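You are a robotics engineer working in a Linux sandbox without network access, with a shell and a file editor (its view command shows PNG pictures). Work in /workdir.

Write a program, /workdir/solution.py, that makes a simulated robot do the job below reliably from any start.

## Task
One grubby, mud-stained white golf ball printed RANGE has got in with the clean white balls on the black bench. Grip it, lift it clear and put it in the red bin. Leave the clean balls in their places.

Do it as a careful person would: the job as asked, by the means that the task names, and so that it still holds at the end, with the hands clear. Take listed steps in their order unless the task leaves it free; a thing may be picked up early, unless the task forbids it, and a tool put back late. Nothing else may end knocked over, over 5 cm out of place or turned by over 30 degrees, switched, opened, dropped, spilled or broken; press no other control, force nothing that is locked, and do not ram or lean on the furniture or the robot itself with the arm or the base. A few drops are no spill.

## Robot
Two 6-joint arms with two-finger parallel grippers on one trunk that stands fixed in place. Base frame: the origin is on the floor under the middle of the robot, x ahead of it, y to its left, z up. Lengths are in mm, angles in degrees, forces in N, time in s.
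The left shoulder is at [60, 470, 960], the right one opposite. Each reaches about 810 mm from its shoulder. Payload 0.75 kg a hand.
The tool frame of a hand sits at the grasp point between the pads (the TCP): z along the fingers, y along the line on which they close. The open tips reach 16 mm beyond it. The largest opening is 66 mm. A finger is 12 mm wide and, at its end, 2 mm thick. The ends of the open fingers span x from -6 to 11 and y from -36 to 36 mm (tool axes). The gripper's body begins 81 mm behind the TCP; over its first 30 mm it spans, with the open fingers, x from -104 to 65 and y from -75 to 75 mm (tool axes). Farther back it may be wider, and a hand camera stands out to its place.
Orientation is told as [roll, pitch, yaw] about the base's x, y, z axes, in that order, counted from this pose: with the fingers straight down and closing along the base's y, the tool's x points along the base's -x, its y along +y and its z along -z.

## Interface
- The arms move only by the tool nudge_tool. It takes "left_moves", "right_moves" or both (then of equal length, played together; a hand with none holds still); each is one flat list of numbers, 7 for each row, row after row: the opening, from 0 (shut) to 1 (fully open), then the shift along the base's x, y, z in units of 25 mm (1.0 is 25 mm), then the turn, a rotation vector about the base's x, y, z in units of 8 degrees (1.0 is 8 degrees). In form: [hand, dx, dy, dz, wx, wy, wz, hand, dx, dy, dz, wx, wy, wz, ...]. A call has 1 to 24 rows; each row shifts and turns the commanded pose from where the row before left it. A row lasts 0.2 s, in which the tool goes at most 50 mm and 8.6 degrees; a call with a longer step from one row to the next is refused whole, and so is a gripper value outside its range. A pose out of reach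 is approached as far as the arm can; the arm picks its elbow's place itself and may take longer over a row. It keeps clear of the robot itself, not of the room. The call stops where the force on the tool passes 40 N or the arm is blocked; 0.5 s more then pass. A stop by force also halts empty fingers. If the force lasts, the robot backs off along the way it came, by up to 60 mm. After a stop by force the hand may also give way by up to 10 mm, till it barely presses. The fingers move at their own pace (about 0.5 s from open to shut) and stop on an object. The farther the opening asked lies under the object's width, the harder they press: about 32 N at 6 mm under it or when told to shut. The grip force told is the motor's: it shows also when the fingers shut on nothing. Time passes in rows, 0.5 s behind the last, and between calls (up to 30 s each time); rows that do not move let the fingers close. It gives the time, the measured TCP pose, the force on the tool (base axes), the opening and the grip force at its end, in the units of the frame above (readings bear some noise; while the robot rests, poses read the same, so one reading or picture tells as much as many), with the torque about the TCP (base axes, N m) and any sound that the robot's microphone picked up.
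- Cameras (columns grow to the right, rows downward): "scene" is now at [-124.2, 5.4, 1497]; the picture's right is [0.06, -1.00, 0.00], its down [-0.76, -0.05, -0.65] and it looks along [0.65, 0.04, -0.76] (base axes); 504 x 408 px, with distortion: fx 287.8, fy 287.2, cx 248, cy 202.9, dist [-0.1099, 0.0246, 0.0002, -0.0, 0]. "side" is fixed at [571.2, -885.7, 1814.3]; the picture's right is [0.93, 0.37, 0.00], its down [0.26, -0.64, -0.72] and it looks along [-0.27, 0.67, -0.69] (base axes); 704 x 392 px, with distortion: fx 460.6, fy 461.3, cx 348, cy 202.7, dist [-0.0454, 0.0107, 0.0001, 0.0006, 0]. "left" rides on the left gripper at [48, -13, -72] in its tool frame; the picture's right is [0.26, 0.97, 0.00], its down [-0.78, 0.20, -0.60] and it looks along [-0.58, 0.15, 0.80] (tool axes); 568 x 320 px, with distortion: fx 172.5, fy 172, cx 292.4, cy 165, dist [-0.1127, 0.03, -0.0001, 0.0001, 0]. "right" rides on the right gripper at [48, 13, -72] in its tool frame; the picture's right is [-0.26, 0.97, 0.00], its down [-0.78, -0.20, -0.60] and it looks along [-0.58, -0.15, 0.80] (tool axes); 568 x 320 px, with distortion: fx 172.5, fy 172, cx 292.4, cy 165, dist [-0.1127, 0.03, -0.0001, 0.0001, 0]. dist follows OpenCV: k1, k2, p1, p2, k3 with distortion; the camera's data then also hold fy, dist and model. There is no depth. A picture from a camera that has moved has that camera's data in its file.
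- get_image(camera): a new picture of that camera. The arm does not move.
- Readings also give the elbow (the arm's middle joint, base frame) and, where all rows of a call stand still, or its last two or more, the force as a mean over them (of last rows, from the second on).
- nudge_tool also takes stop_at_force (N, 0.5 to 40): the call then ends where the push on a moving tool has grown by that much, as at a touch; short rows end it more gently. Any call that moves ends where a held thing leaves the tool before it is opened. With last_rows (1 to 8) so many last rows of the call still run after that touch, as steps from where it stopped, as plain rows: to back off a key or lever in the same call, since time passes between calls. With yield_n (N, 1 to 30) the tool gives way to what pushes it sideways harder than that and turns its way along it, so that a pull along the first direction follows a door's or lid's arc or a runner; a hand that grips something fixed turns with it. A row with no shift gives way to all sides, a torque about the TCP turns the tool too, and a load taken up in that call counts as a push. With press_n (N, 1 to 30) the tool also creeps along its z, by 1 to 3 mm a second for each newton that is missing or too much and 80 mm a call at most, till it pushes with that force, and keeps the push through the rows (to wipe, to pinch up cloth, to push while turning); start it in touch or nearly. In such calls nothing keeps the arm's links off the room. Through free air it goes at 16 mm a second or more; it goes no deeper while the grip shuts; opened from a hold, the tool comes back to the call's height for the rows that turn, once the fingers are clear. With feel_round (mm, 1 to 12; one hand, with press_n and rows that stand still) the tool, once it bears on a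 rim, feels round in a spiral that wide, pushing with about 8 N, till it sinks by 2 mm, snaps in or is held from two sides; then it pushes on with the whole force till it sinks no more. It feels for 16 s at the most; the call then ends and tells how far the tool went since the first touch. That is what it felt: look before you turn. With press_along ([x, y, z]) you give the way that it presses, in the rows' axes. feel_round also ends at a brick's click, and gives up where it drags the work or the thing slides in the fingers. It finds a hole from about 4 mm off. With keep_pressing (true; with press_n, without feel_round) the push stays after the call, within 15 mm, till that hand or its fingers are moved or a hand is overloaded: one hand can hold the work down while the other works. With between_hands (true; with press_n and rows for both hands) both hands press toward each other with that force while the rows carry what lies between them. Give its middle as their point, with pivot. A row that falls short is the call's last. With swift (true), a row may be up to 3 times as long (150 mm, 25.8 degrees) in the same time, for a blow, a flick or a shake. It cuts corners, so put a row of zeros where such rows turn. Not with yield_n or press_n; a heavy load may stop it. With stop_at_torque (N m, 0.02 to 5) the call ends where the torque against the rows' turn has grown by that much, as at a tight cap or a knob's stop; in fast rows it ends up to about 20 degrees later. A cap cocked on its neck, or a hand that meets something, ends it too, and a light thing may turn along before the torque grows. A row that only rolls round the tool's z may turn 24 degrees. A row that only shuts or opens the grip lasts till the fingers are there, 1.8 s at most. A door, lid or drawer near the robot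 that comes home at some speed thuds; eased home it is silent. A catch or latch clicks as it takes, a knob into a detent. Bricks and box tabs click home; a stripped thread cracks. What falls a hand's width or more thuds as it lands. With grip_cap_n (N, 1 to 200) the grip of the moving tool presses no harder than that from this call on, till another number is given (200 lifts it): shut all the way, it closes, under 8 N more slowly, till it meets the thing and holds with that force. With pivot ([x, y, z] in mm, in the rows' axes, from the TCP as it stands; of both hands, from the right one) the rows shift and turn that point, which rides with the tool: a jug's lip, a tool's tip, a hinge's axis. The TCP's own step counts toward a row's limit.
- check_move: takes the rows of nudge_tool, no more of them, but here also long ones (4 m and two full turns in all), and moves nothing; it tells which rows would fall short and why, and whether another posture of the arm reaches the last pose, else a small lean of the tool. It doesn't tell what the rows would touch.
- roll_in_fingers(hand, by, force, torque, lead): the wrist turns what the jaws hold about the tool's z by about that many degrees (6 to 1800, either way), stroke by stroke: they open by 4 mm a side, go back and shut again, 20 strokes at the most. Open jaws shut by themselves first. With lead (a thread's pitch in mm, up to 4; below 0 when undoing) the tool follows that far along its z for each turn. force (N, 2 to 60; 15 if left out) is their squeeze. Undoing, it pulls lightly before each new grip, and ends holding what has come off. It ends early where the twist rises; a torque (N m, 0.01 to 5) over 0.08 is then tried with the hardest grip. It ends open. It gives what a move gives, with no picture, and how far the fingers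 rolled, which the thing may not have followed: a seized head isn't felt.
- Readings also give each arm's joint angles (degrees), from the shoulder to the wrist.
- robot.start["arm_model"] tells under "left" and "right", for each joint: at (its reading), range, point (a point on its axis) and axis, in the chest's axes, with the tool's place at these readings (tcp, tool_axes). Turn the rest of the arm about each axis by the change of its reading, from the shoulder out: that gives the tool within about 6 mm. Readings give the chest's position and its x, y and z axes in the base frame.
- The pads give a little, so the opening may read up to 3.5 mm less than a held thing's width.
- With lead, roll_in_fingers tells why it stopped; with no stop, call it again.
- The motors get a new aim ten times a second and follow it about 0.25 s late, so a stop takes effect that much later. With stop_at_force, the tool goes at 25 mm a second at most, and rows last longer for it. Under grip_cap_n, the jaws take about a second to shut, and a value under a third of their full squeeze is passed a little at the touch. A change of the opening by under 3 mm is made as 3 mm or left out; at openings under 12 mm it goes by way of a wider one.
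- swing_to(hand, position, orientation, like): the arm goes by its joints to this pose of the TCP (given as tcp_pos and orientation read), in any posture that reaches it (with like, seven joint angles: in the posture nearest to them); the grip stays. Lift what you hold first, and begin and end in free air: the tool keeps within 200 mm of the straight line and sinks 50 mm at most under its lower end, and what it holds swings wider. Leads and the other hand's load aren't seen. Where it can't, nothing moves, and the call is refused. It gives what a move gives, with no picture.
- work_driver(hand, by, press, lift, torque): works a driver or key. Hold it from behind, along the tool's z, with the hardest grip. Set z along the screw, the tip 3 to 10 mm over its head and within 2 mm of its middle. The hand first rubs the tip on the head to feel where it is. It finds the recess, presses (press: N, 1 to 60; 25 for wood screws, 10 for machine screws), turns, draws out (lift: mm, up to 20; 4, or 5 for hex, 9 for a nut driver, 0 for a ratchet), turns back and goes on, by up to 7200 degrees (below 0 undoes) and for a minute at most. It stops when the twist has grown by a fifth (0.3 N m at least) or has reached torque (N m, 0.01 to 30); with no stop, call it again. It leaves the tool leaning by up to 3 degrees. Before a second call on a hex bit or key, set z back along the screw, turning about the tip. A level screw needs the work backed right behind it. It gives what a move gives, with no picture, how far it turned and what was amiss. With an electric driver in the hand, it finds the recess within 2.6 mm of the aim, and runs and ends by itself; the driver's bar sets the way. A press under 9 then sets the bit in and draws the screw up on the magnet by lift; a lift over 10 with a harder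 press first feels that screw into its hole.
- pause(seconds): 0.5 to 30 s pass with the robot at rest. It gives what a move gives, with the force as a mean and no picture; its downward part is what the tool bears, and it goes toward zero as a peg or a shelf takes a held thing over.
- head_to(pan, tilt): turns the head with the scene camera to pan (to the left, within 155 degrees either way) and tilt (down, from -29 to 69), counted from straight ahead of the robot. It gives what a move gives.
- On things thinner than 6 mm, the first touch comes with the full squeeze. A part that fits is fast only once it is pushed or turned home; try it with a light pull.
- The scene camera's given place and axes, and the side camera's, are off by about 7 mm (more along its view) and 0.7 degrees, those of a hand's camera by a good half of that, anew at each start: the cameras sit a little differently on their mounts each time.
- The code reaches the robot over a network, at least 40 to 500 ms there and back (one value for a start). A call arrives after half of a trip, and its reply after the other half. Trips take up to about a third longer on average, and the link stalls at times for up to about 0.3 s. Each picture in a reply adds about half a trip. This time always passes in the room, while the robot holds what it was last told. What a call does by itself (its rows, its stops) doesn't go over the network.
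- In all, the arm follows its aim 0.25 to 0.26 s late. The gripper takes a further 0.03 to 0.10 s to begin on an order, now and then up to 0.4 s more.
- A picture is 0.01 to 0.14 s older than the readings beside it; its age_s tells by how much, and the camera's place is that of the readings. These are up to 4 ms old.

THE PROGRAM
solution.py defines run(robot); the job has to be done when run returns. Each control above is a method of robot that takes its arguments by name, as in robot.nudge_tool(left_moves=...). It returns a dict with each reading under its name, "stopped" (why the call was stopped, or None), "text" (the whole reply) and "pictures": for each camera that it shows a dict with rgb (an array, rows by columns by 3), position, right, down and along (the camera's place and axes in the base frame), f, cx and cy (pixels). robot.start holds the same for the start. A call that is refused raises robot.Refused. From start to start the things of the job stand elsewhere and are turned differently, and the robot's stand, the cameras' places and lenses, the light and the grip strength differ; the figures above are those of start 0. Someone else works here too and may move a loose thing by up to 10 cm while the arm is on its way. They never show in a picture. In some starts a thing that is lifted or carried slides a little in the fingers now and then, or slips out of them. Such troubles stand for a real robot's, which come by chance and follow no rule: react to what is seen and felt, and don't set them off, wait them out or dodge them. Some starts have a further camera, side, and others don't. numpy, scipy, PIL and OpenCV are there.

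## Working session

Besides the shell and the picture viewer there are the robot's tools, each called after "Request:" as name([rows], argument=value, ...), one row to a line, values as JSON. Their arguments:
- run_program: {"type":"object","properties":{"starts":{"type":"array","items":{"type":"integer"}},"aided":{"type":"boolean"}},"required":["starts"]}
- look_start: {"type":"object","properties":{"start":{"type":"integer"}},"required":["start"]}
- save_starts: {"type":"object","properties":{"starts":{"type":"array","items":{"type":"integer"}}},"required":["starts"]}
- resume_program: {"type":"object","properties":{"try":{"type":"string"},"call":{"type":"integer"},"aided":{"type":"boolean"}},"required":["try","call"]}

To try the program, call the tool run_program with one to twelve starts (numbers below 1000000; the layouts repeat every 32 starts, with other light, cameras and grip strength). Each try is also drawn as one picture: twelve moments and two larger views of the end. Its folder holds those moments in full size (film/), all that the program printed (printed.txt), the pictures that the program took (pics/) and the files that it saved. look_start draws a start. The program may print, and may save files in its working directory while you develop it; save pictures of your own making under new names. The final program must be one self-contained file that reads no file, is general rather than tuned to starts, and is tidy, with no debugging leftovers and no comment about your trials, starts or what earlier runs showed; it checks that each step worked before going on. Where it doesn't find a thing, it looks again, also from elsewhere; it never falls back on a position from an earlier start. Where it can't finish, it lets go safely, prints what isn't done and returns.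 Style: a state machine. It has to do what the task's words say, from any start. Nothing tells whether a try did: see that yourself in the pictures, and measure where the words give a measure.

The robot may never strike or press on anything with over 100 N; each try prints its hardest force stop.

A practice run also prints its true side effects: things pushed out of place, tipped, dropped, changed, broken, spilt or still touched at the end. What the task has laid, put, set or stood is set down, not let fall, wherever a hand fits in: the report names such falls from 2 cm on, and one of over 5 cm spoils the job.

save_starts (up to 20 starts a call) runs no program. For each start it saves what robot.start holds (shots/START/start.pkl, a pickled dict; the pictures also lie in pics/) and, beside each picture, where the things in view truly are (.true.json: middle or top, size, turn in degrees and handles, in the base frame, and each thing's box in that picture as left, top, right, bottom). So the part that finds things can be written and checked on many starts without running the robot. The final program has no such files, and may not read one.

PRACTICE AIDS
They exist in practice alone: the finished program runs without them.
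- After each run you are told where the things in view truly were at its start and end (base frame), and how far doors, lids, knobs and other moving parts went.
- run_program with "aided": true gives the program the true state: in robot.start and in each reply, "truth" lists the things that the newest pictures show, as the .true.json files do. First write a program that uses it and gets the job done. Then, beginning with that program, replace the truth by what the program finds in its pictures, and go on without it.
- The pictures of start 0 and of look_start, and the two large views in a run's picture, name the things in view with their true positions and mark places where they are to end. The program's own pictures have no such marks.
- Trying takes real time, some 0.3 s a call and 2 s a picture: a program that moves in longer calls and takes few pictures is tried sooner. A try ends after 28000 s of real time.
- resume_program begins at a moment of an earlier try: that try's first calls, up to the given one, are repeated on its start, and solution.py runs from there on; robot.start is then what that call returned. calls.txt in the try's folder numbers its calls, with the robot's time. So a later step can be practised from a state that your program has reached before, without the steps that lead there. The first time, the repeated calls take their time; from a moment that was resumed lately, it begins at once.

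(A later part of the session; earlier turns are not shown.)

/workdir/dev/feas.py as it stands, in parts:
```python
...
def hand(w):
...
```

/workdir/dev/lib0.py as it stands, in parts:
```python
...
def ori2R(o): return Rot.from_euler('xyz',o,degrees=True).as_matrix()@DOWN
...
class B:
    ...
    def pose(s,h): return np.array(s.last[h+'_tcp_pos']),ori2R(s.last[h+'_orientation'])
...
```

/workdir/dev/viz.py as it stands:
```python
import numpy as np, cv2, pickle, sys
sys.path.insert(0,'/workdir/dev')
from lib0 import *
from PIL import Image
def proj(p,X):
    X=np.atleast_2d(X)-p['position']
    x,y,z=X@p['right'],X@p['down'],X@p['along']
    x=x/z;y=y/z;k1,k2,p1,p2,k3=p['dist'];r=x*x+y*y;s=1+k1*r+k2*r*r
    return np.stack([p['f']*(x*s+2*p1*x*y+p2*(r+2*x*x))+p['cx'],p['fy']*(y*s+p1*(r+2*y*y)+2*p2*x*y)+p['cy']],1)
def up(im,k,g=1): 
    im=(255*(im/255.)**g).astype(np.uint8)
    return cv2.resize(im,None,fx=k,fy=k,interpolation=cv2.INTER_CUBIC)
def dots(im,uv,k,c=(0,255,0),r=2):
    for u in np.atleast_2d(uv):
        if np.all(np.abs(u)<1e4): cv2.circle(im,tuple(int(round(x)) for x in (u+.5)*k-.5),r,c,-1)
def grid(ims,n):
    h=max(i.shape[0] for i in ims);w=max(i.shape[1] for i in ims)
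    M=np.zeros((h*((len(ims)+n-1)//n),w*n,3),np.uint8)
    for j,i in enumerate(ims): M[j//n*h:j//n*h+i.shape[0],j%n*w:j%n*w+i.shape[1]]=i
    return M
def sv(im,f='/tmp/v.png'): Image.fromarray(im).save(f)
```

View /tmp/v.png

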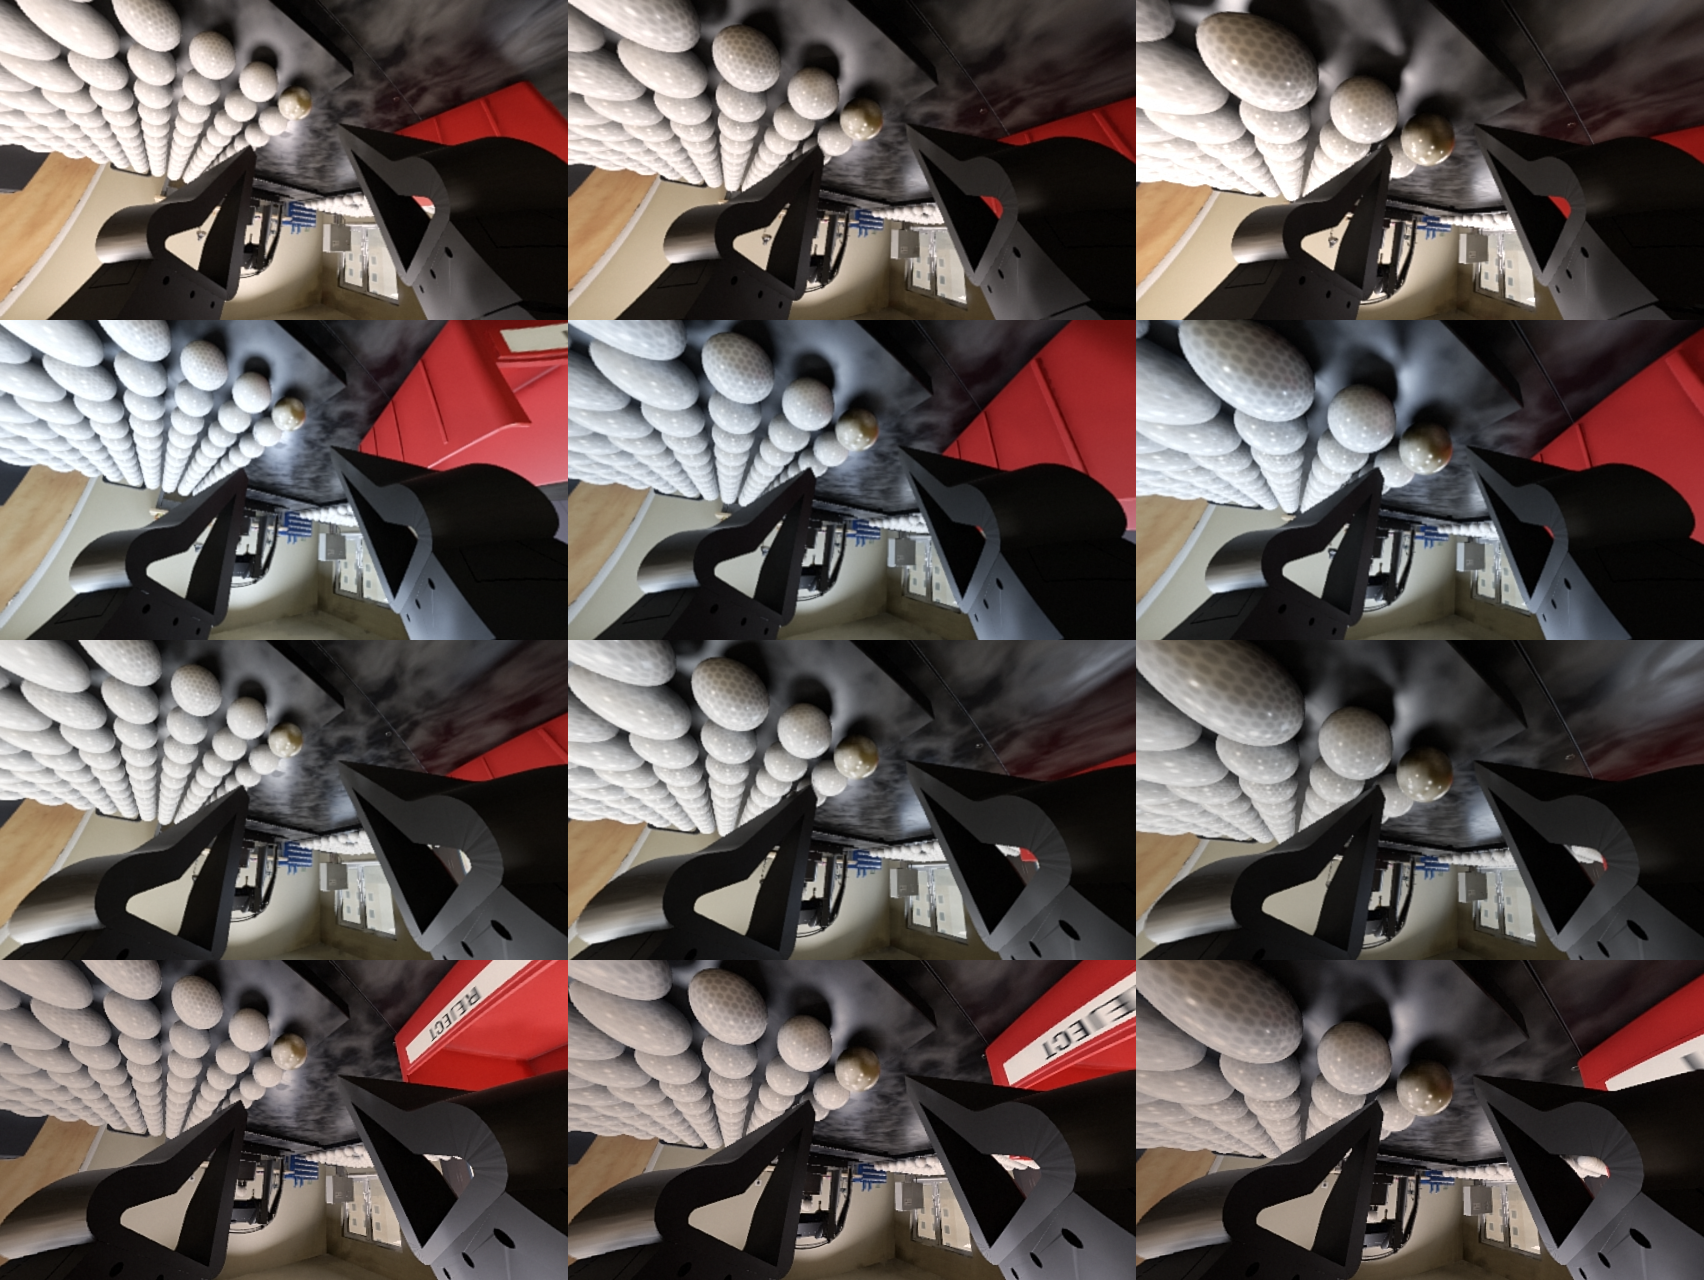

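View /tmp/w.png

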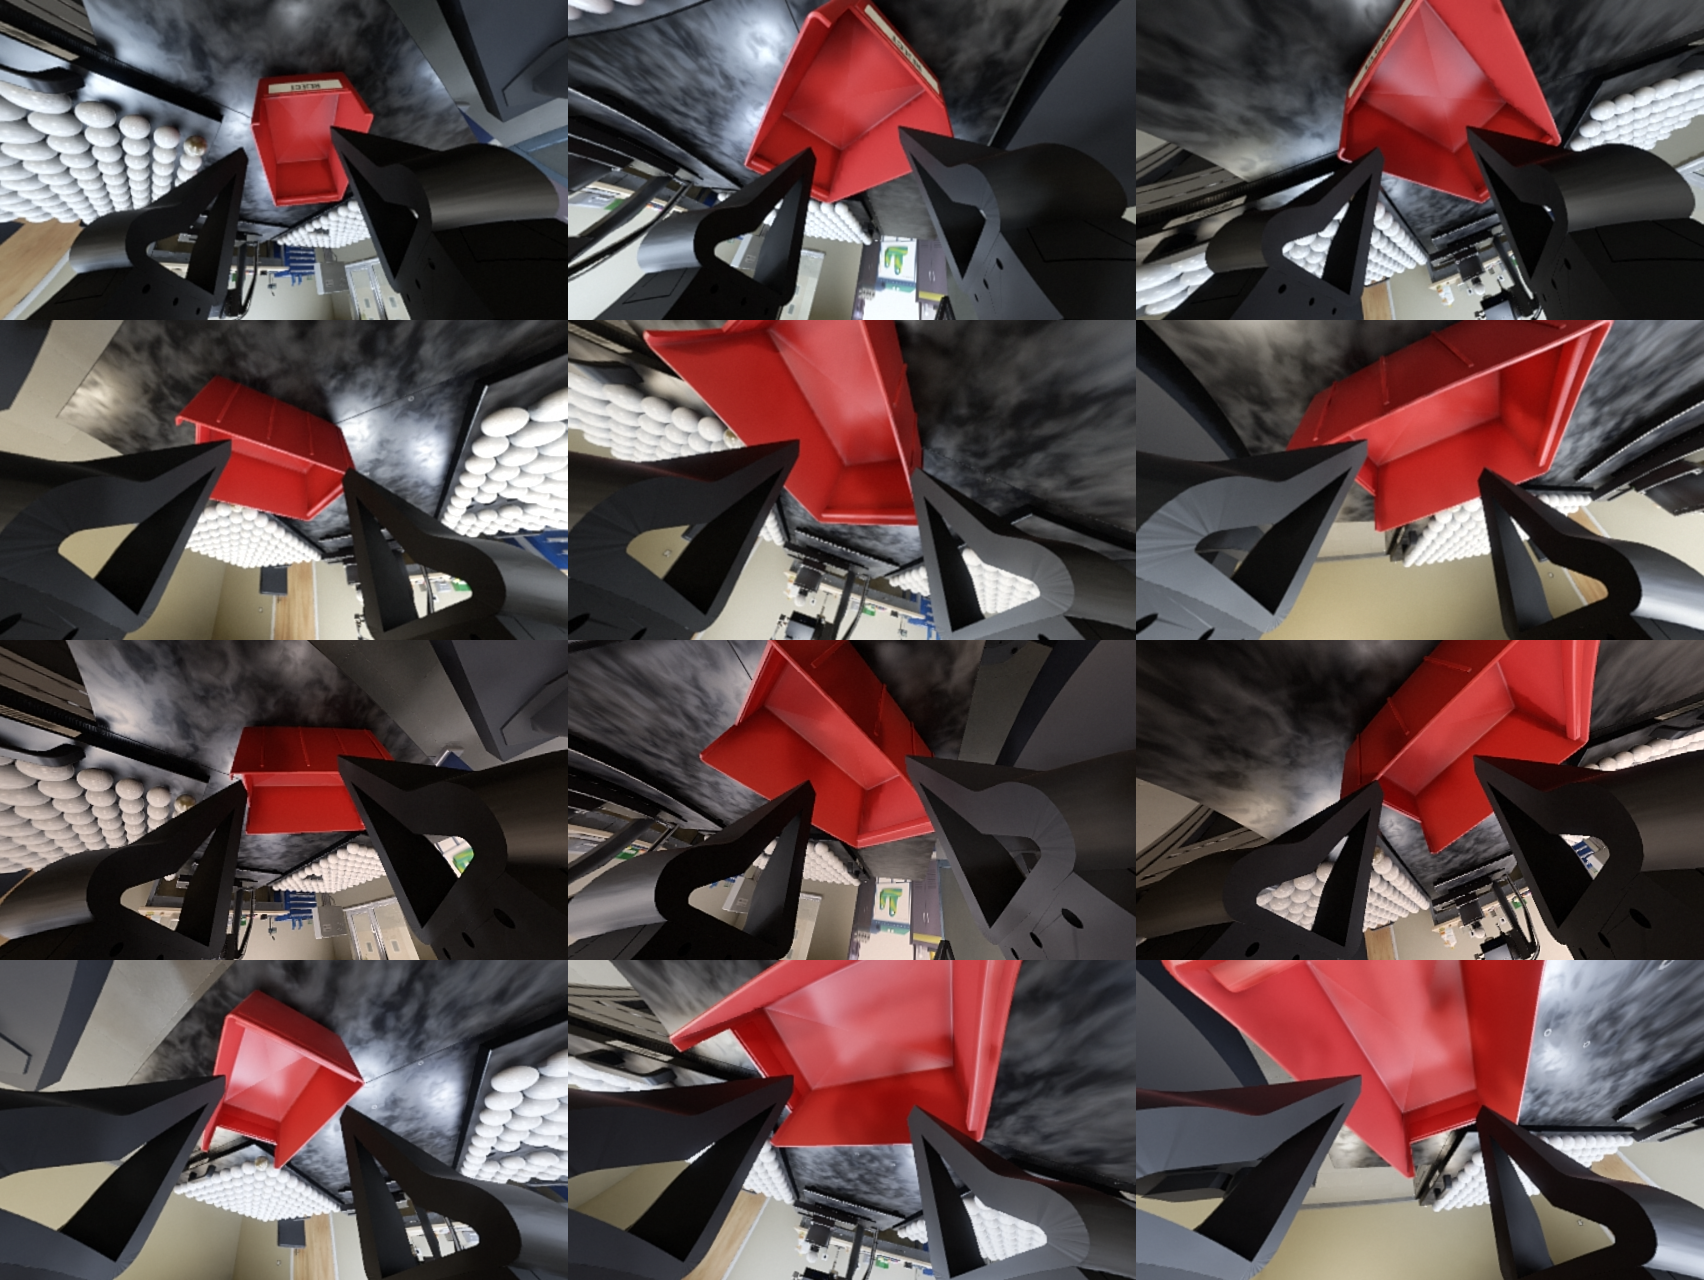

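```bash
cd /workdir; cat > dev/p0_head.py <<'E'
"""Take the mud-stained golf ball out of the clean ones and set it down in the red bin.

The head camera finds the ball and the bin roughly. The hand cameras, calibrated on their
own fingers, guide the last centimetres. Where the arm that reaches the ball cannot reach
the floor of the bin, the ball is passed to the other hand. Lengths are in mm, angles in
degrees.
"""
import cv2
import numpy as np
from scipy.ndimage import map_coordinates, maximum_filter
from scipy.optimize import least_squares
from scipy.spatial.transform import Rotation

# The workplace.
BENCH_Z = 900.0
TRAY_Z = 926.0
BALL_R = 21.35
TRAY_BALL_Z = 945.0
TRAY_PITCH = 51.35
BIN_HALF = np.array([75.0, 117.5])      # in the bin's own axes; the low wall is at -y
BIN_HEIGHT = 125.0
BIN_LOW_WALL = 65.0
BIN_FLOOR = 4.0

# The robot.
SHOULDER = {"left": np.array([60.0, 470.0, 960.0]), "right": np.array([60.0, -470.0, 960.0])}
UPPER_ARM, FOREARM, WRIST_TO_TCP = 305.8, 300.0, 200.0
FULL_OPENING = 66.0
FINGERS_DOWN = np.diag([-1.0, 1.0, -1.0])
UP = np.array([0.0, 0.0, 1.0])
# Straight edges of a finger (tool axes, y counted from its tip's inner face).
FINGER_EDGES = np.array([[[-3.5, 1.5, 0], [0, 0, 0]]])


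# --------------------------------------------------------------------------- geometry

def norm(v):
    return np.linalg.norm(v, axis=-1)


def unit(v):
    return v / norm(v)[..., None]


def turn(rotvec):
    return Rotation.from_rotvec(rotvec, degrees=True).as_matrix()


def turn_between(start, end):
    return Rotation.from_matrix(end @ np.swapaxes(start, -1, -2)).as_rotvec(degrees=True)


def lean(azimuth, tilt, roll):
    """Tool axes with the fingers tilted from straight down toward an azimuth."""
    angles = np.stack(np.broadcast_arrays(azimuth, -np.asarray(tilt), roll), -1)
    return Rotation.from_euler("ZYZ", angles, degrees=True).as_matrix() @ FINGERS_DOWN


def bearing(side, point):
    """Azimuth of a point as seen from a shoulder."""
    way = point - SHOULDER[side]
    return np.degrees(np.arctan2(way[..., 1], way[..., 0]))


def circle(count):
    angle = np.linspace(0, 2 * np.pi, count, endpoint=False)
    return np.stack([np.cos(angle), np.sin(angle)], -1)


def climb(score, mean, spread, rounds, count):
    """Cross-entropy search for the best of score(samples); gives that sample and its score."""
    rng = np.random.default_rng(0)
    best, best_score = np.array(mean, float), -np.inf
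    mean, cov = best, np.diag(np.square(spread, dtype=float))
    for _ in range(rounds):
        samples = np.vstack([best, rng.multivariate_normal(mean, cov, count)])
        scores = score(samples)
        order = np.argsort(-scores)
        best, best_score = samples[order[0]], scores[order[0]]
        elite = samples[order[:max(count // 10, 8)]]
        cov = 0.2 * cov + 0.8 * (elite - mean).T @ (elite - mean) / len(elite)
        mean = elite.mean(0)
    return best, best_score


def box_distance(points, middle, half):
    x, y, z = (np.abs(points[..., i] - middle[i]) - half[i] for i in range(3))
    outside = np.sqrt(np.maximum(x, 0) ** 2 + np.maximum(y, 0) ** 2 + np.maximum(z, 0) ** 2)
    return outside + np.minimum(np.maximum(np.maximum(x, y), z), 0)


class Pose:
    """A place and three axes (the columns of a rotation)."""

    def __init__(self, place=(0, 0, 0), axes=np.eye(3)):
        self.place, self.axes = np.array(place, float), axes

    def __matmul__(self, other):
        return Pose(self.outer(other.place), self.axes @ other.axes)

    def inverse(self):
        return Pose(-self.place @ self.axes, self.axes.T)

    def outer(self, points):
        return points @ self.axes.T + self.place

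    def inner(self, points):
        return (points - self.place) @ self.axes

    def moved(self, shift, rotvec=(0, 0, 0)):
        return Pose(self.place + shift, turn(rotvec) @ self.axes)


E
python3 - <<'E'
import pickle,numpy as np,re
L,_=pickle.load(open('/workdir/dev/fing.pkl','rb'))
def at(l,ax,v): return (l[0]+(l[1]-l[0])*(v-l[0][ax])/(l[1][ax]-l[0][ax])).round(2).tolist()
E=[[at(L[1],2,12),at(L[1],2,-42)],[at(L[2],2,-6),at(L[2],2,-49)],[at(L[3],2,13),at(L[3],2,-24)],[at(L[4],0,-15),at(L[4],0,4)]]
s=open('/workdir/dev/p0_head.py').read()
s=re.sub(r'FINGER_EDGES = .*','FINGER_EDGES = np.array(['+',\n                         '.join(map(str,E))+'])',s)
open('/workdir/dev/p0_head.py','w').write(s);print(E)
E
cat > dev/p1_see.py <<'E'
# --------------------------------------------------------------------------- pictures

class View:
    """A picture with its lens and the pose of its camera."""

    def __init__(self, picture):
        self.rgb = picture["rgb"].astype(np.float32)
        self.size = np.array(self.rgb.shape[1::-1])
        self.focal = np.array([picture["f"], picture.get("fy", picture["f"])])
        self.centre = np.array([picture["cx"], picture["cy"]])
        self.k1, self.k2 = picture.get("dist", (0, 0))[:2]
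        axes = np.column_stack([picture[name] for name in ("right", "down", "along")])
        self.pose = Pose(picture["position"], Rotation.from_matrix(axes).as_matrix())

    def stretch(self, flat):
        r2 = np.sum(flat ** 2, -1, keepdims=True)
        return 1 + self.k1 * r2 + self.k2 * r2 ** 2

    def project(self, points, pose=None):
        local = (pose or self.pose).inner(points)
        flat = local[..., :2] / np.maximum(local[..., 2:], 0.1 * norm(local)[..., None])
        return flat * self.stretch(flat) * self.focal + self.centre

    def rays(self, pixels, pose=None):
        seen = flat = (pixels - self.centre) / self.focal
        for _ in range(12):
            flat = 0.3 * flat + 0.7 * seen / self.stretch(flat)
        local = np.concatenate([flat, np.ones_like(flat[..., :1])], -1)
        return unit(local) @ (pose or self.pose).axes.T

    def on_level(self, pixels, height):
        rays = self.rays(pixels)
        reach = (height - self.pose.place[2]) / np.minimum(rays[..., 2:], -1e-3)
        return self.pose.place + rays * reach

    def shows(self, pixels, margin=2):
        return np.all((pixels >= margin) & (pixels <= self.size - 1 - margin), -1)

    def pixel_grid(self, step=1):
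        return np.stack(np.meshgrid(*(np.arange(0.0, n, step) for n in self.size)), -1)


def blur(image, sigma):
    return cv2.GaussianBlur(image, (0, 0), sigma)


def sample(image, pixels):
    if image.ndim == 3:
        return np.stack([sample(image[..., i], pixels) for i in range(image.shape[2])], -1)
    return map_coordinates(image, [pixels[..., 1], pixels[..., 0]], order=1, mode="nearest")


def gradients(image):
    return cv2.Scharr(image, -1, 1, 0) / 32, cv2.Scharr(image, -1, 0, 1) / 32


def edge_field(rgb, sigma, floor):
    """Edge direction as cos and sin of twice its angle, fading out for faint edges."""
    gx, gy = gradients(blur(np.sqrt(rgb + 8), sigma))
    field = np.stack([(gx * gx - gy * gy).mean(2), (2 * gx * gy).mean(2)], -1)
    return field / ((gx * gx + gy * gy).mean(2, keepdims=True) + floor ** 2)


def doubled(normals):
    x, y = normals[..., 0], normals[..., 1]
    return np.stack([x * x - y * y, 2 * x * y], -1)


def nearest_edges(image, pixels, normals, reach):
    """The steepest edge within reach along each normal: its pixel and its strength."""
    steps = np.arange(-reach - 0.75, reach + 0.76, 0.25)
    profile = np.atleast_3d(sample(image, pixels[:, None] + normals[:, None] * steps[:, None]))
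    slope = norm(profile[:, 6:] - profile[:, :-6])
    peak = slope.argmax(1)
    inside = (peak > 0) & (peak < slope.shape[1] - 1)
    return pixels + normals * steps[3:-3][peak, None], slope.max(1) * inside


def outline_normals(view, points, ways, pose=None):
    pixels = view.project(points, pose)
    tangents = unit(view.project(points + 0.1 * ways, pose) - pixels)
    return pixels, tangents[..., ::-1] * [1, -1]


def calibrate_mount(view, mount, opening):
    """A hand camera's pose in the tool's axes, from the fingers; and the share of edges met."""
    share = np.linspace(0, 1, 12)[:, None]
    one = np.concatenate([a + (b - a) * share for a, b in FINGER_EDGES]) + [0, opening / 2, 0]
    way = np.repeat(unit(FINGER_EDGES[:, 1] - FINGER_EDGES[:, 0]), len(share), 0)
    points, ways = np.vstack([one, one * [1, -1, 1]]), np.vstack([way, way * [1, -1, 1]])
    field = edge_field(view.rgb, 2.0, 0.08)

    def match(shifts):
        pixels, normals = outline_normals(view, points - shifts[:, None], ways, mount)
        return (np.sum(sample(field, pixels) * doubled(normals), -1) * view.shows(pixels)).mean(1)

    grid = np.stack(np.meshgrid(*[np.arange(-12, 12.1, 1.2)] * 3), -1).reshape(-1, 3)
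    change = np.r_[climb(match, grid[match(grid).argmax()], [0.8] * 3, 3, 100)[0], 0, 0, 0]
    image = blur(view.rgb, 0.8)
    for reach in (4, 2):
        pixels, normals = outline_normals(view, points, ways, mount.moved(change[:3], change[3:]))
        found, strength = nearest_edges(image, pixels, normals, reach)
        used = (strength > 5) & view.shows(pixels, 4)

        def misses(c):
            off = view.project(points, mount.moved(c[:3], c[3:])) - found
            return np.r_[np.sum(off * normals, 1)[used], c[:3] / 10, c[3:] / 0.5]

        change = least_squares(misses, change, loss="soft_l1", f_scale=0.4).x
    met = np.sum(np.abs(misses(change)[:-6]) < 0.7) / len(points)
    return mount.moved(change[:3], change[3:]), met


# --------------------------------------------------------------------------- seeing balls

def muddiness(view):
    """How far each pixel leans to olive brown, against the colour of the clean whites."""
    rgb = blur(view.rgb, 0.7)
    darkest = rgb.min(2)
    unclipped = rgb.max(2) < 245
    white = np.median(rgb[unclipped & (darkest >= np.percentile(darkest[unclipped], 94))], 0)
    red, green, blue = np.moveaxis(rgb * white.mean() / white, 2, 0)
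    return (np.minimum(red, green) - blue - np.maximum(red - 1.35 * green, 0)) / (green + 25)


def stain_candidates(view):
    """Ball-sized brown spots on the bench, the likeliest first: (place, contrast)."""
    mud, pixels = muddiness(view), view.pixel_grid()
    places = view.on_level(pixels, TRAY_BALL_Z)
    core = blur(mud, 1.8)
    on_bench = (places[..., 0] > 200) & (places[..., 0] < 1000) & (np.abs(places[..., 1]) < 950)
    found = []
    for row, column in np.argwhere((core == maximum_filter(core, 7)) & on_bench & (core > 0.03)):
        pixel, place = pixels[row, column], places[row, column]
        radius = view.focal[0] * BALL_R / view.pose.inner(place)[2]
        around = sample(mud, pixel + circle(32) * 1.9 * radius)
        contrast = core[row, column] - max(np.percentile(around, 85), 0)
        if contrast > 0.03:
            found.append((place, contrast))
    return sorted(found, key=lambda item: -item[1])


class Sphere:
    """A ball's outline in a picture: its centre, the share of the outline met, its mud."""

    def __init__(self, place, support, mud):
        self.place, self.support, self.mud = place, support, mud


def square_to(way):
    """Axes whose z points the given way."""
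    first = unit(np.cross(np.eye(3)[np.abs(way).argmin()], way))
    return np.column_stack([first, np.cross(way, first), way])


def ball_outline(view, place, count, size=1.0):
    way = place - view.pose.place
    radius = size * BALL_R / np.sqrt(max(1 - (BALL_R / norm(way)) ** 2, 0.1))
    return view.project(place + radius * circle(count) @ square_to(unit(way))[:, :2].T)


def fit_sphere(view, image, mud, place):
    """Settle a ball's outline on the edges near a first guess."""
    eye = view.pose.place
    for reach in (2.5, 1.5):
        pixels = ball_outline(view, place, 72)
        normals = unit(ball_outline(view, place, 72, 1.05) - pixels)
        found, strength = nearest_edges(image, pixels, normals, reach)
        weight = np.minimum(strength / 25, 1) * (strength > 7) * view.shows(pixels)
        rays = view.rays(found)

        def misses(centre):
            way = centre - eye
            return (norm(np.cross(rays, way)) - BALL_R) * view.focal[0] / norm(way)

        place = least_squares(lambda c, guess: np.r_[misses(c) * weight, (c - guess) / 100],
                              place, args=(place,), loss="cauchy", f_scale=0.4, max_nfev=15).x
    support = np.mean((weight > 0) & (np.abs(misses(place)) < 0.7))
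    inner = np.vstack([ball_outline(view, place, 8 * n, 0.2 * n) for n in (1, 2, 3, 4)])
    return Sphere(place, support, np.percentile(sample(mud, inner), 80))


def find_spheres(view, near, across, height):
    """All balls that a hand camera shows within a flat disc of space around a point."""
    eye, half, focal = view.pose.place, 150, view.focal[0]
    axes = square_to(unit(near - eye))
    # In a stereographic chart every sphere's outline is a circle.
    flat = np.stack(np.meshgrid(*[np.arange(-half, half + 1) / (2 * focal)] * 2), -1)
    r2 = np.sum(flat ** 2, -1, keepdims=True)
    rays = np.concatenate([2 * flat, 1 - r2], -1) / (1 + r2) @ axes.T
    pixels = view.project(eye + rays)
    field = edge_field(sample(view.rgb, pixels), 0.9, 0.1) * view.shows(pixels)[..., None]
    peaks = []
    for radius in np.arange(9.0, 64.0, 0.75):
        places = eye + rays * BALL_R / np.sin(2 * np.arctan(radius / (2 * focal * (1 + r2))))
        off = places - near
        allowed = (norm(off[..., :2]) < across) & (np.abs(off[..., 2]) < height)
        if not allowed.any():
            continue
        span = np.arange(-int(radius) - 3, int(radius) + 4) + 1e-6
        spokes = np.stack(np.meshgrid(span, span), -1)
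        ring = np.exp(-(norm(spokes) - radius) ** 2)
        kernel = (doubled(unit(spokes)) * ring[..., None] / ring.sum()).astype(np.float32)
        score = sum(cv2.filter2D(field[..., i], -1, kernel[..., i]) for i in (0, 1))
        tops = allowed & (score > 0.3) & (score == cv2.dilate(score, np.ones((7, 7))))
        peaks += zip(score[tops], places[tops])
    image, mud, spheres = blur(view.rgb, 0.6), muddiness(view), []
    for _, place in sorted(peaks, key=lambda peak: -peak[0]):
        way = unit(place - eye)
        if len(spheres) < 14 and all(norm(np.cross(way, s.place - eye)) > 16 for s in spheres):
            spheres.append(fit_sphere(view, image, mud, place))
    return [sphere for sphere in spheres if sphere.support > 0.4]


E
cat > dev/t_ball.py <<'E'
import sys,json,time; sys.path.insert(0,'/workdir/dev')
from viz import *
exec(open('dev/p0_head.py').read()+open('dev/p1_see.py').read())
np.set_printoptions(suppress=True,precision=1,linewidth=170)
for cam in('scene','side'):
  for i in range(20):
    s=pickle.load(open(f'shots/{i}/start.pkl','rb'));t=json.load(open(f'shots/{i}/pics/000_scene.true.json'))['things'][0]['centre']
    c=stain_candidates(View(s['pictures'][cam]));print(cam,i,[((p-t)[:2].round().tolist(),round(float(k),2)) for p,k in c[:3]])
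ims=[]
for s in (1,3,4,5,6,8,10,12,13,15,16,18):
  L=pickle.load(open(f'runs/005_start{s}/log.pkl','rb'));ball=np.array(L[0][1]['truth'][0]['centre'])
  for tag,r in L:
    if 'right_tcp_pos' in r: last=r
    if tag.startswith('ap') and ':' in tag:
        v=View(r['pictures']['right']);T=Pose(last['right_tcp_pos'],ori2R(last['right_orientation']));t0=time.time()
        m,met=calibrate_mount(v,T.inverse()@v.pose,last['right_width']);v.pose=T@m;t1=time.time()
        S=find_spheres(v,ball,130,35);S.sort(key=lambda s:-s.mud)
        print(s,tag,m.place,round(met,2),len(S),S[0].place-ball,round(S[0].support,2),[round(float(x.mud),2) for x in S[:2]],round(t1-t0,1),round(time.time()-t1,1))
        im=up(r['pictures']['right']['rgb'],2,.7)
        for x in S: dots(im,ball_outline(v,x.place,30),2,r=1)
        if s in(1,5,12,18): ims.append(im[:400,200:720])
sv(grid(ims,3))
E
python3 dev/t_ball.py
```

```text
[[[-3.48, 0.41, 12.0], [-23.18, 5.88, -42.0]], [[-0.18, 2.35, -6.0], [-15.7, 6.68, -49.0]], [[8.22, 4.27, 13.0], [15.78, 20.04, -24.0]], [[-15.0, 7.33, -55.09], [4.0, 7.41, -55.17]]]
scene 0 [([-26.0, 4.0], 0.18), ([-58.0, 943.0], 0.04), ([-318.0, 374.0], 0.03)]
scene 1 [([-12.0, 14.0], 0.16)]
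scene 2 [([-11.0, -3.0], 0.16), ([-105.0, 756.0], 0.06)]
scene 3 [([-31.0, 12.0], 0.13), ([-137.0, 763.0], 0.04), ([-130.0, 714.0], 0.03)]
scene 4 [([-21.0, 12.0], 0.15)]
scene 5 [([-14.0, 3.0], 0.14)]
scene 6 [([-2.0, 16.0], 0.18), ([-81.0, 796.0], 0.05), ([-275.0, 298.0], 0.03)]
scene 7 [([-10.0, 11.0], 0.18), ([-106.0, 785.0], 0.05), ([-104.0, 715.0], 0.05)]
scene 8 [([-5.0, -2.0], 0.16), ([-280.0, 337.0], 0.06), ([97.0, 1104.0], 0.04)]
scene 9 [([-17.0, 2.0], 0.18), ([-119.0, 701.0], 0.06), ([113.0, 1062.0], 0.05)]
scene 10 [([12.0, 5.0], 0.14), ([-77.0, 782.0], 0.04)]
scene 11 [([7.0, 7.0], 0.18), ([152.0, 1074.0], 0.04), ([-77.0, 718.0], 0.04)]
scene 12 [([-11.0, 3.0], 0.13), ([-116.0, 712.0], 0.03)]
scene 13 [([-6.0, 5.0], 0.13), ([-79.0, 797.0], 0.06), ([-120.0, 12.0], 0.04)]
scene 14 [([11.0, 2.0], 0.16), ([1.0, -423.0], 0.03)]
scene 15 [([-3.0, 16.0], 0.18), ([-90.0, 759.0], 0.05), ([-89.0, 790.0], 0.04)]
scene 16 [([0.0, 2.0], 0.14), ([-83.0, 717.0], 0.06), ([196.0, 1048.0], 0.05)]
scene 17 [([16.0, -2.0], 0.18), ([203.0, -537.0], 0.03)]
scene 18 [([-11.0, 2.0], 0.16), ([-72.0, -775.0], 0.03)]
scene 19 [([-17.0, 14.0], 0.13), ([121.0, -108.0], 0.05), ([65.0, 1020.0], 0.03)]
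side 0 [([-17.0, 1.0], 0.11), ([-13.0, -18.0], 0.07), ([-345.0, -96.0], 0.04)]
side 1 [([-213.0, -268.0], 0.05), ([-453.0, -431.0], 0.05), ([-308.0, -212.0], 0.04)]
side 2 [([0.0, -6.0], 0.21), ([26.0, 10.0], 0.09), ([-123.0, 630.0], 0.07)]
side 3 [([-21.0, 8.0], 0.14), ([-16.0, -11.0], 0.08), ([-452.0, -255.0], 0.05)]
side 4 [([10.0, 7.0], 0.1), ([-15.0, -22.0], 0.09), ([82.0, -95.0], 0.08)]
side 5 [([7.0, 22.0], 0.15), ([-18.0, 5.0], 0.04)]
side 6 [([0.0, 18.0], 0.15), ([77.0, -394.0], 0.07), ([182.0, -348.0], 0.07)]
side 7 [([-2.0, 7.0], 0.18), ([7.0, -5.0], 0.13)]
side 8 [([-27.0, 3.0], 0.14), ([-22.0, -15.0], 0.1), ([-10.0, 20.0], 0.05)]
side 9 [([8.0, 20.0], 0.12), ([110.0, 317.0], 0.04), ([-19.0, 8.0], 0.04)]
side 10 [([26.0, -1.0], 0.14), ([17.0, 6.0], 0.14), ([26.0, -21.0], 0.06)]
side 11 [([-9.0, 10.0], 0.07), ([26.0, -8.0], 0.06), ([27.0, 14.0], 0.06)]
side 12 [([10.0, 13.0], 0.08)]
side 13 [([-16.0, -1.0], 0.17), ([-10.0, -25.0], 0.12), ([331.0, -27.0], 0.04)]
side 14 [([15.0, 7.0], 0.11), ([-86.0, -191.0], 0.09), ([21.0, -15.0], 0.07)]
side 15 [([-5.0, 12.0], 0.16), ([-31.0, -3.0], 0.05), ([72.0, -457.0], 0.04)]
side 16 [([2.0, 7.0], 0.14), ([-23.0, -11.0], 0.09)]
side 17 [([3.0, 2.0], 0.17), ([-77.0, 830.0], 0.06), ([-11.0, 866.0], 0.05)]
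side 18 [([-13.0, -22.0], 0.17), ([9.0, -2.0], 0.09), ([-272.0, 411.0], 0.04)]
side 19 [([-337.0, -130.0], 0.12), ([-20.0, 7.0], 0.1), ([-338.0, -93.0], 0.09)]
1 ap150:right [ 52.5  12.2 -77.2] 0.93 11 [3.1 4.1 3. ] 0.74 [0.22, 0.05] 0.6 1.2
1 ap95:right [ 52.5  12.4 -77.1] 0.93 13 [1.8 2.4 3.3] 0.76 [0.24, 0.2] 0.4 1.6
1 ap55:right [ 52.7  12.2 -77. ] 0.91 11 [0.9 1.  3.4] 0.76 [0.23, 0.1] 0.5 1.7
3 ap150:right [ 52.5  14.  -78.1] 0.93 12 [ 4.4  9.1 11. ] 0.85 [0.23, 0.19] 0.4 1.0
3 ap95:right [ 52.4  14.1 -78.1] 0.88 11 [ 2.6  6.  10.1] 0.79 [0.24, 0.09] 0.3 1.2
3 ap55:right [ 52.5  14.  -78.2] 0.94 9 [0.1 3.3 9.5] 0.71 [0.21, 0.09] 0.4 1.2
4 ap150:right [ 45.5   9.1 -71.2] 0.9 13 [ 5.2 -2.1 -7. ] 0.89 [0.22, 0.16] 0.4 1.0
4 ap95:right [ 45.4   9.1 -71.3] 0.95 8 [ 2.5  1.2 -5.4] 0.82 [0.22, 0.08] 0.4 1.4
4 ap55:right [ 45.5   9.1 -71.2] 0.98 9 [ 0.5  3.1 -4.5] 0.78 [0.24, 0.11] 0.4 1.3
5 ap150:right [ 52.   16.6 -75.3] 0.97 12 [ 0.6 -1.4 -9. ] 0.82 [0.21, 0.03] 0.4 0.9
5 ap95:right [ 52.1  16.7 -75.2] 0.94 10 [ 0.6 -1.1 -6.5] 0.76 [0.21, 0.05] 0.3 1.3
5 ap55:right [ 52.2  16.6 -75.2] 0.93 9 [ 0.6 -0.4 -5.4] 0.81 [0.18, 0.06] 0.4 1.3
6 ap150:right [ 49.9  12.8 -77. ] 0.94 11 [3.5 4.8 1.4] 0.75 [0.22, 0.05] 0.3 0.9
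6 ap95:right [ 50.1  12.8 -76.8] 0.93 10 [0.9 3.3 2.8] 0.78 [0.23, 0.18] 0.4 1.4
6 ap55:right [ 49.9  12.8 -77. ] 0.9 8 [0.3 3.  2.5] 0.82 [0.25, 0.09] 0.4 1.8
8 ap150:right [ 42.6   9.4 -69.6] 0.91 13 [4.6 5.5 4.4] 0.86 [0.21, 0.16] 0.5 1.3
8 ap95:right [ 42.5   9.5 -69.6] 0.89 13 [2.8 1.5 5. ] 0.74 [0.22, 0.19] 0.3 1.3
8 ap55:right [ 42.6   9.4 -69.5] 0.92 8 [ 1.8 -1.4  4.8] 0.78 [0.21, 0.06] 0.5 1.5
10 ap150:right [ 49.9  10.2 -75.5] 0.91 11 [  0.3  -5.2 -14. ] 0.72 [0.21, 0.05] 0.6 1.3
10 ap95:right [ 49.9  10.2 -75.5] 0.94 10 [-0.2 -4.2 -9.8] 0.79 [0.22, 0.07] 0.6 1.5
10 ap55:right [ 49.9  10.4 -75.4] 0.94 9 [ 1.5 -2.5 -8.2] 0.75 [0.22, 0.1] 0.4 1.8
12 ap150:right [ 46.6  12.9 -69.3] 0.92 11 [6.4 1.5 1.4] 0.83 [0.2, 0.04] 0.6 1.5
12 ap95:right [ 46.6  13.  -69.3] 0.96 13 [3.  1.2 2.6] 0.69 [0.23, 0.18] 0.4 1.4
12 ap55:right [ 46.7  12.9 -69.2] 0.93 8 [1.6 1.4 2.7] 0.76 [0.22, 0.08] 0.4 1.5
13 ap150:right [ 50.2  16.3 -74.2] 0.8 8 [ 4.4  4.  -0.8] 0.69 [0.22, 0.06] 0.4 1.1
13 ap95:right [ 50.3  16.1 -74.2] 0.8 12 [0.8 2.3 2.4] 0.64 [0.23, 0.19] 0.4 1.3
13 ap55:right [ 50.3  15.9 -74.1] 0.82 9 [0.7 2.  2.5] 0.71 [0.25, 0.12] 0.4 1.4
15 ap150:right [ 47.7  11.9 -71.2] 0.94 13 [-0.8 -2.8 -6.6] 0.79 [0.2, 0.03] 0.3 0.9
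15 ap95:right [ 47.7  12.  -71.1] 0.91 13 [ 0.9 -3.9 -4.5] 0.75 [0.22, 0.17] 0.4 1.3
15 ap55:right [ 47.7  11.9 -71.1] 0.91 12 [ 2.3 -4.4 -3.9] 0.75 [0.2, 0.06] 0.4 1.4
16 ap150:right [ 42.9  11.  -66.6] 0.93 10 [4.4 2.4 0.6] 0.89 [0.21, 0.04] 0.6 1.3
16 ap95:right [ 42.8  11.2 -66.6] 0.9 10 [2.2 3.1 1.2] 0.86 [0.2, 0.06] 0.5 1.8
16 ap55:right [ 42.8  11.1 -66.6] 0.91 10 [0.9 3.5 1.1] 0.75 [0.19, 0.07] 0.6 1.9
18 ap150:right [ 44.5  12.8 -69.7] 0.93 13 [ 2.8  0.4 -4.2] 0.81 [0.19, 0.16] 0.5 1.1
18 ap95:right [ 44.5  13.  -69.6] 0.91 12 [ 1.7 -0.3 -2.2] 0.75 [0.21, 0.04] 0.4 1.4
18 ap55:right [ 44.5  12.9 -69.6] 0.91 9 [ 2.  -0.5 -1.7] 0.78 [0.21, 0.05] 0.4 1.4
```

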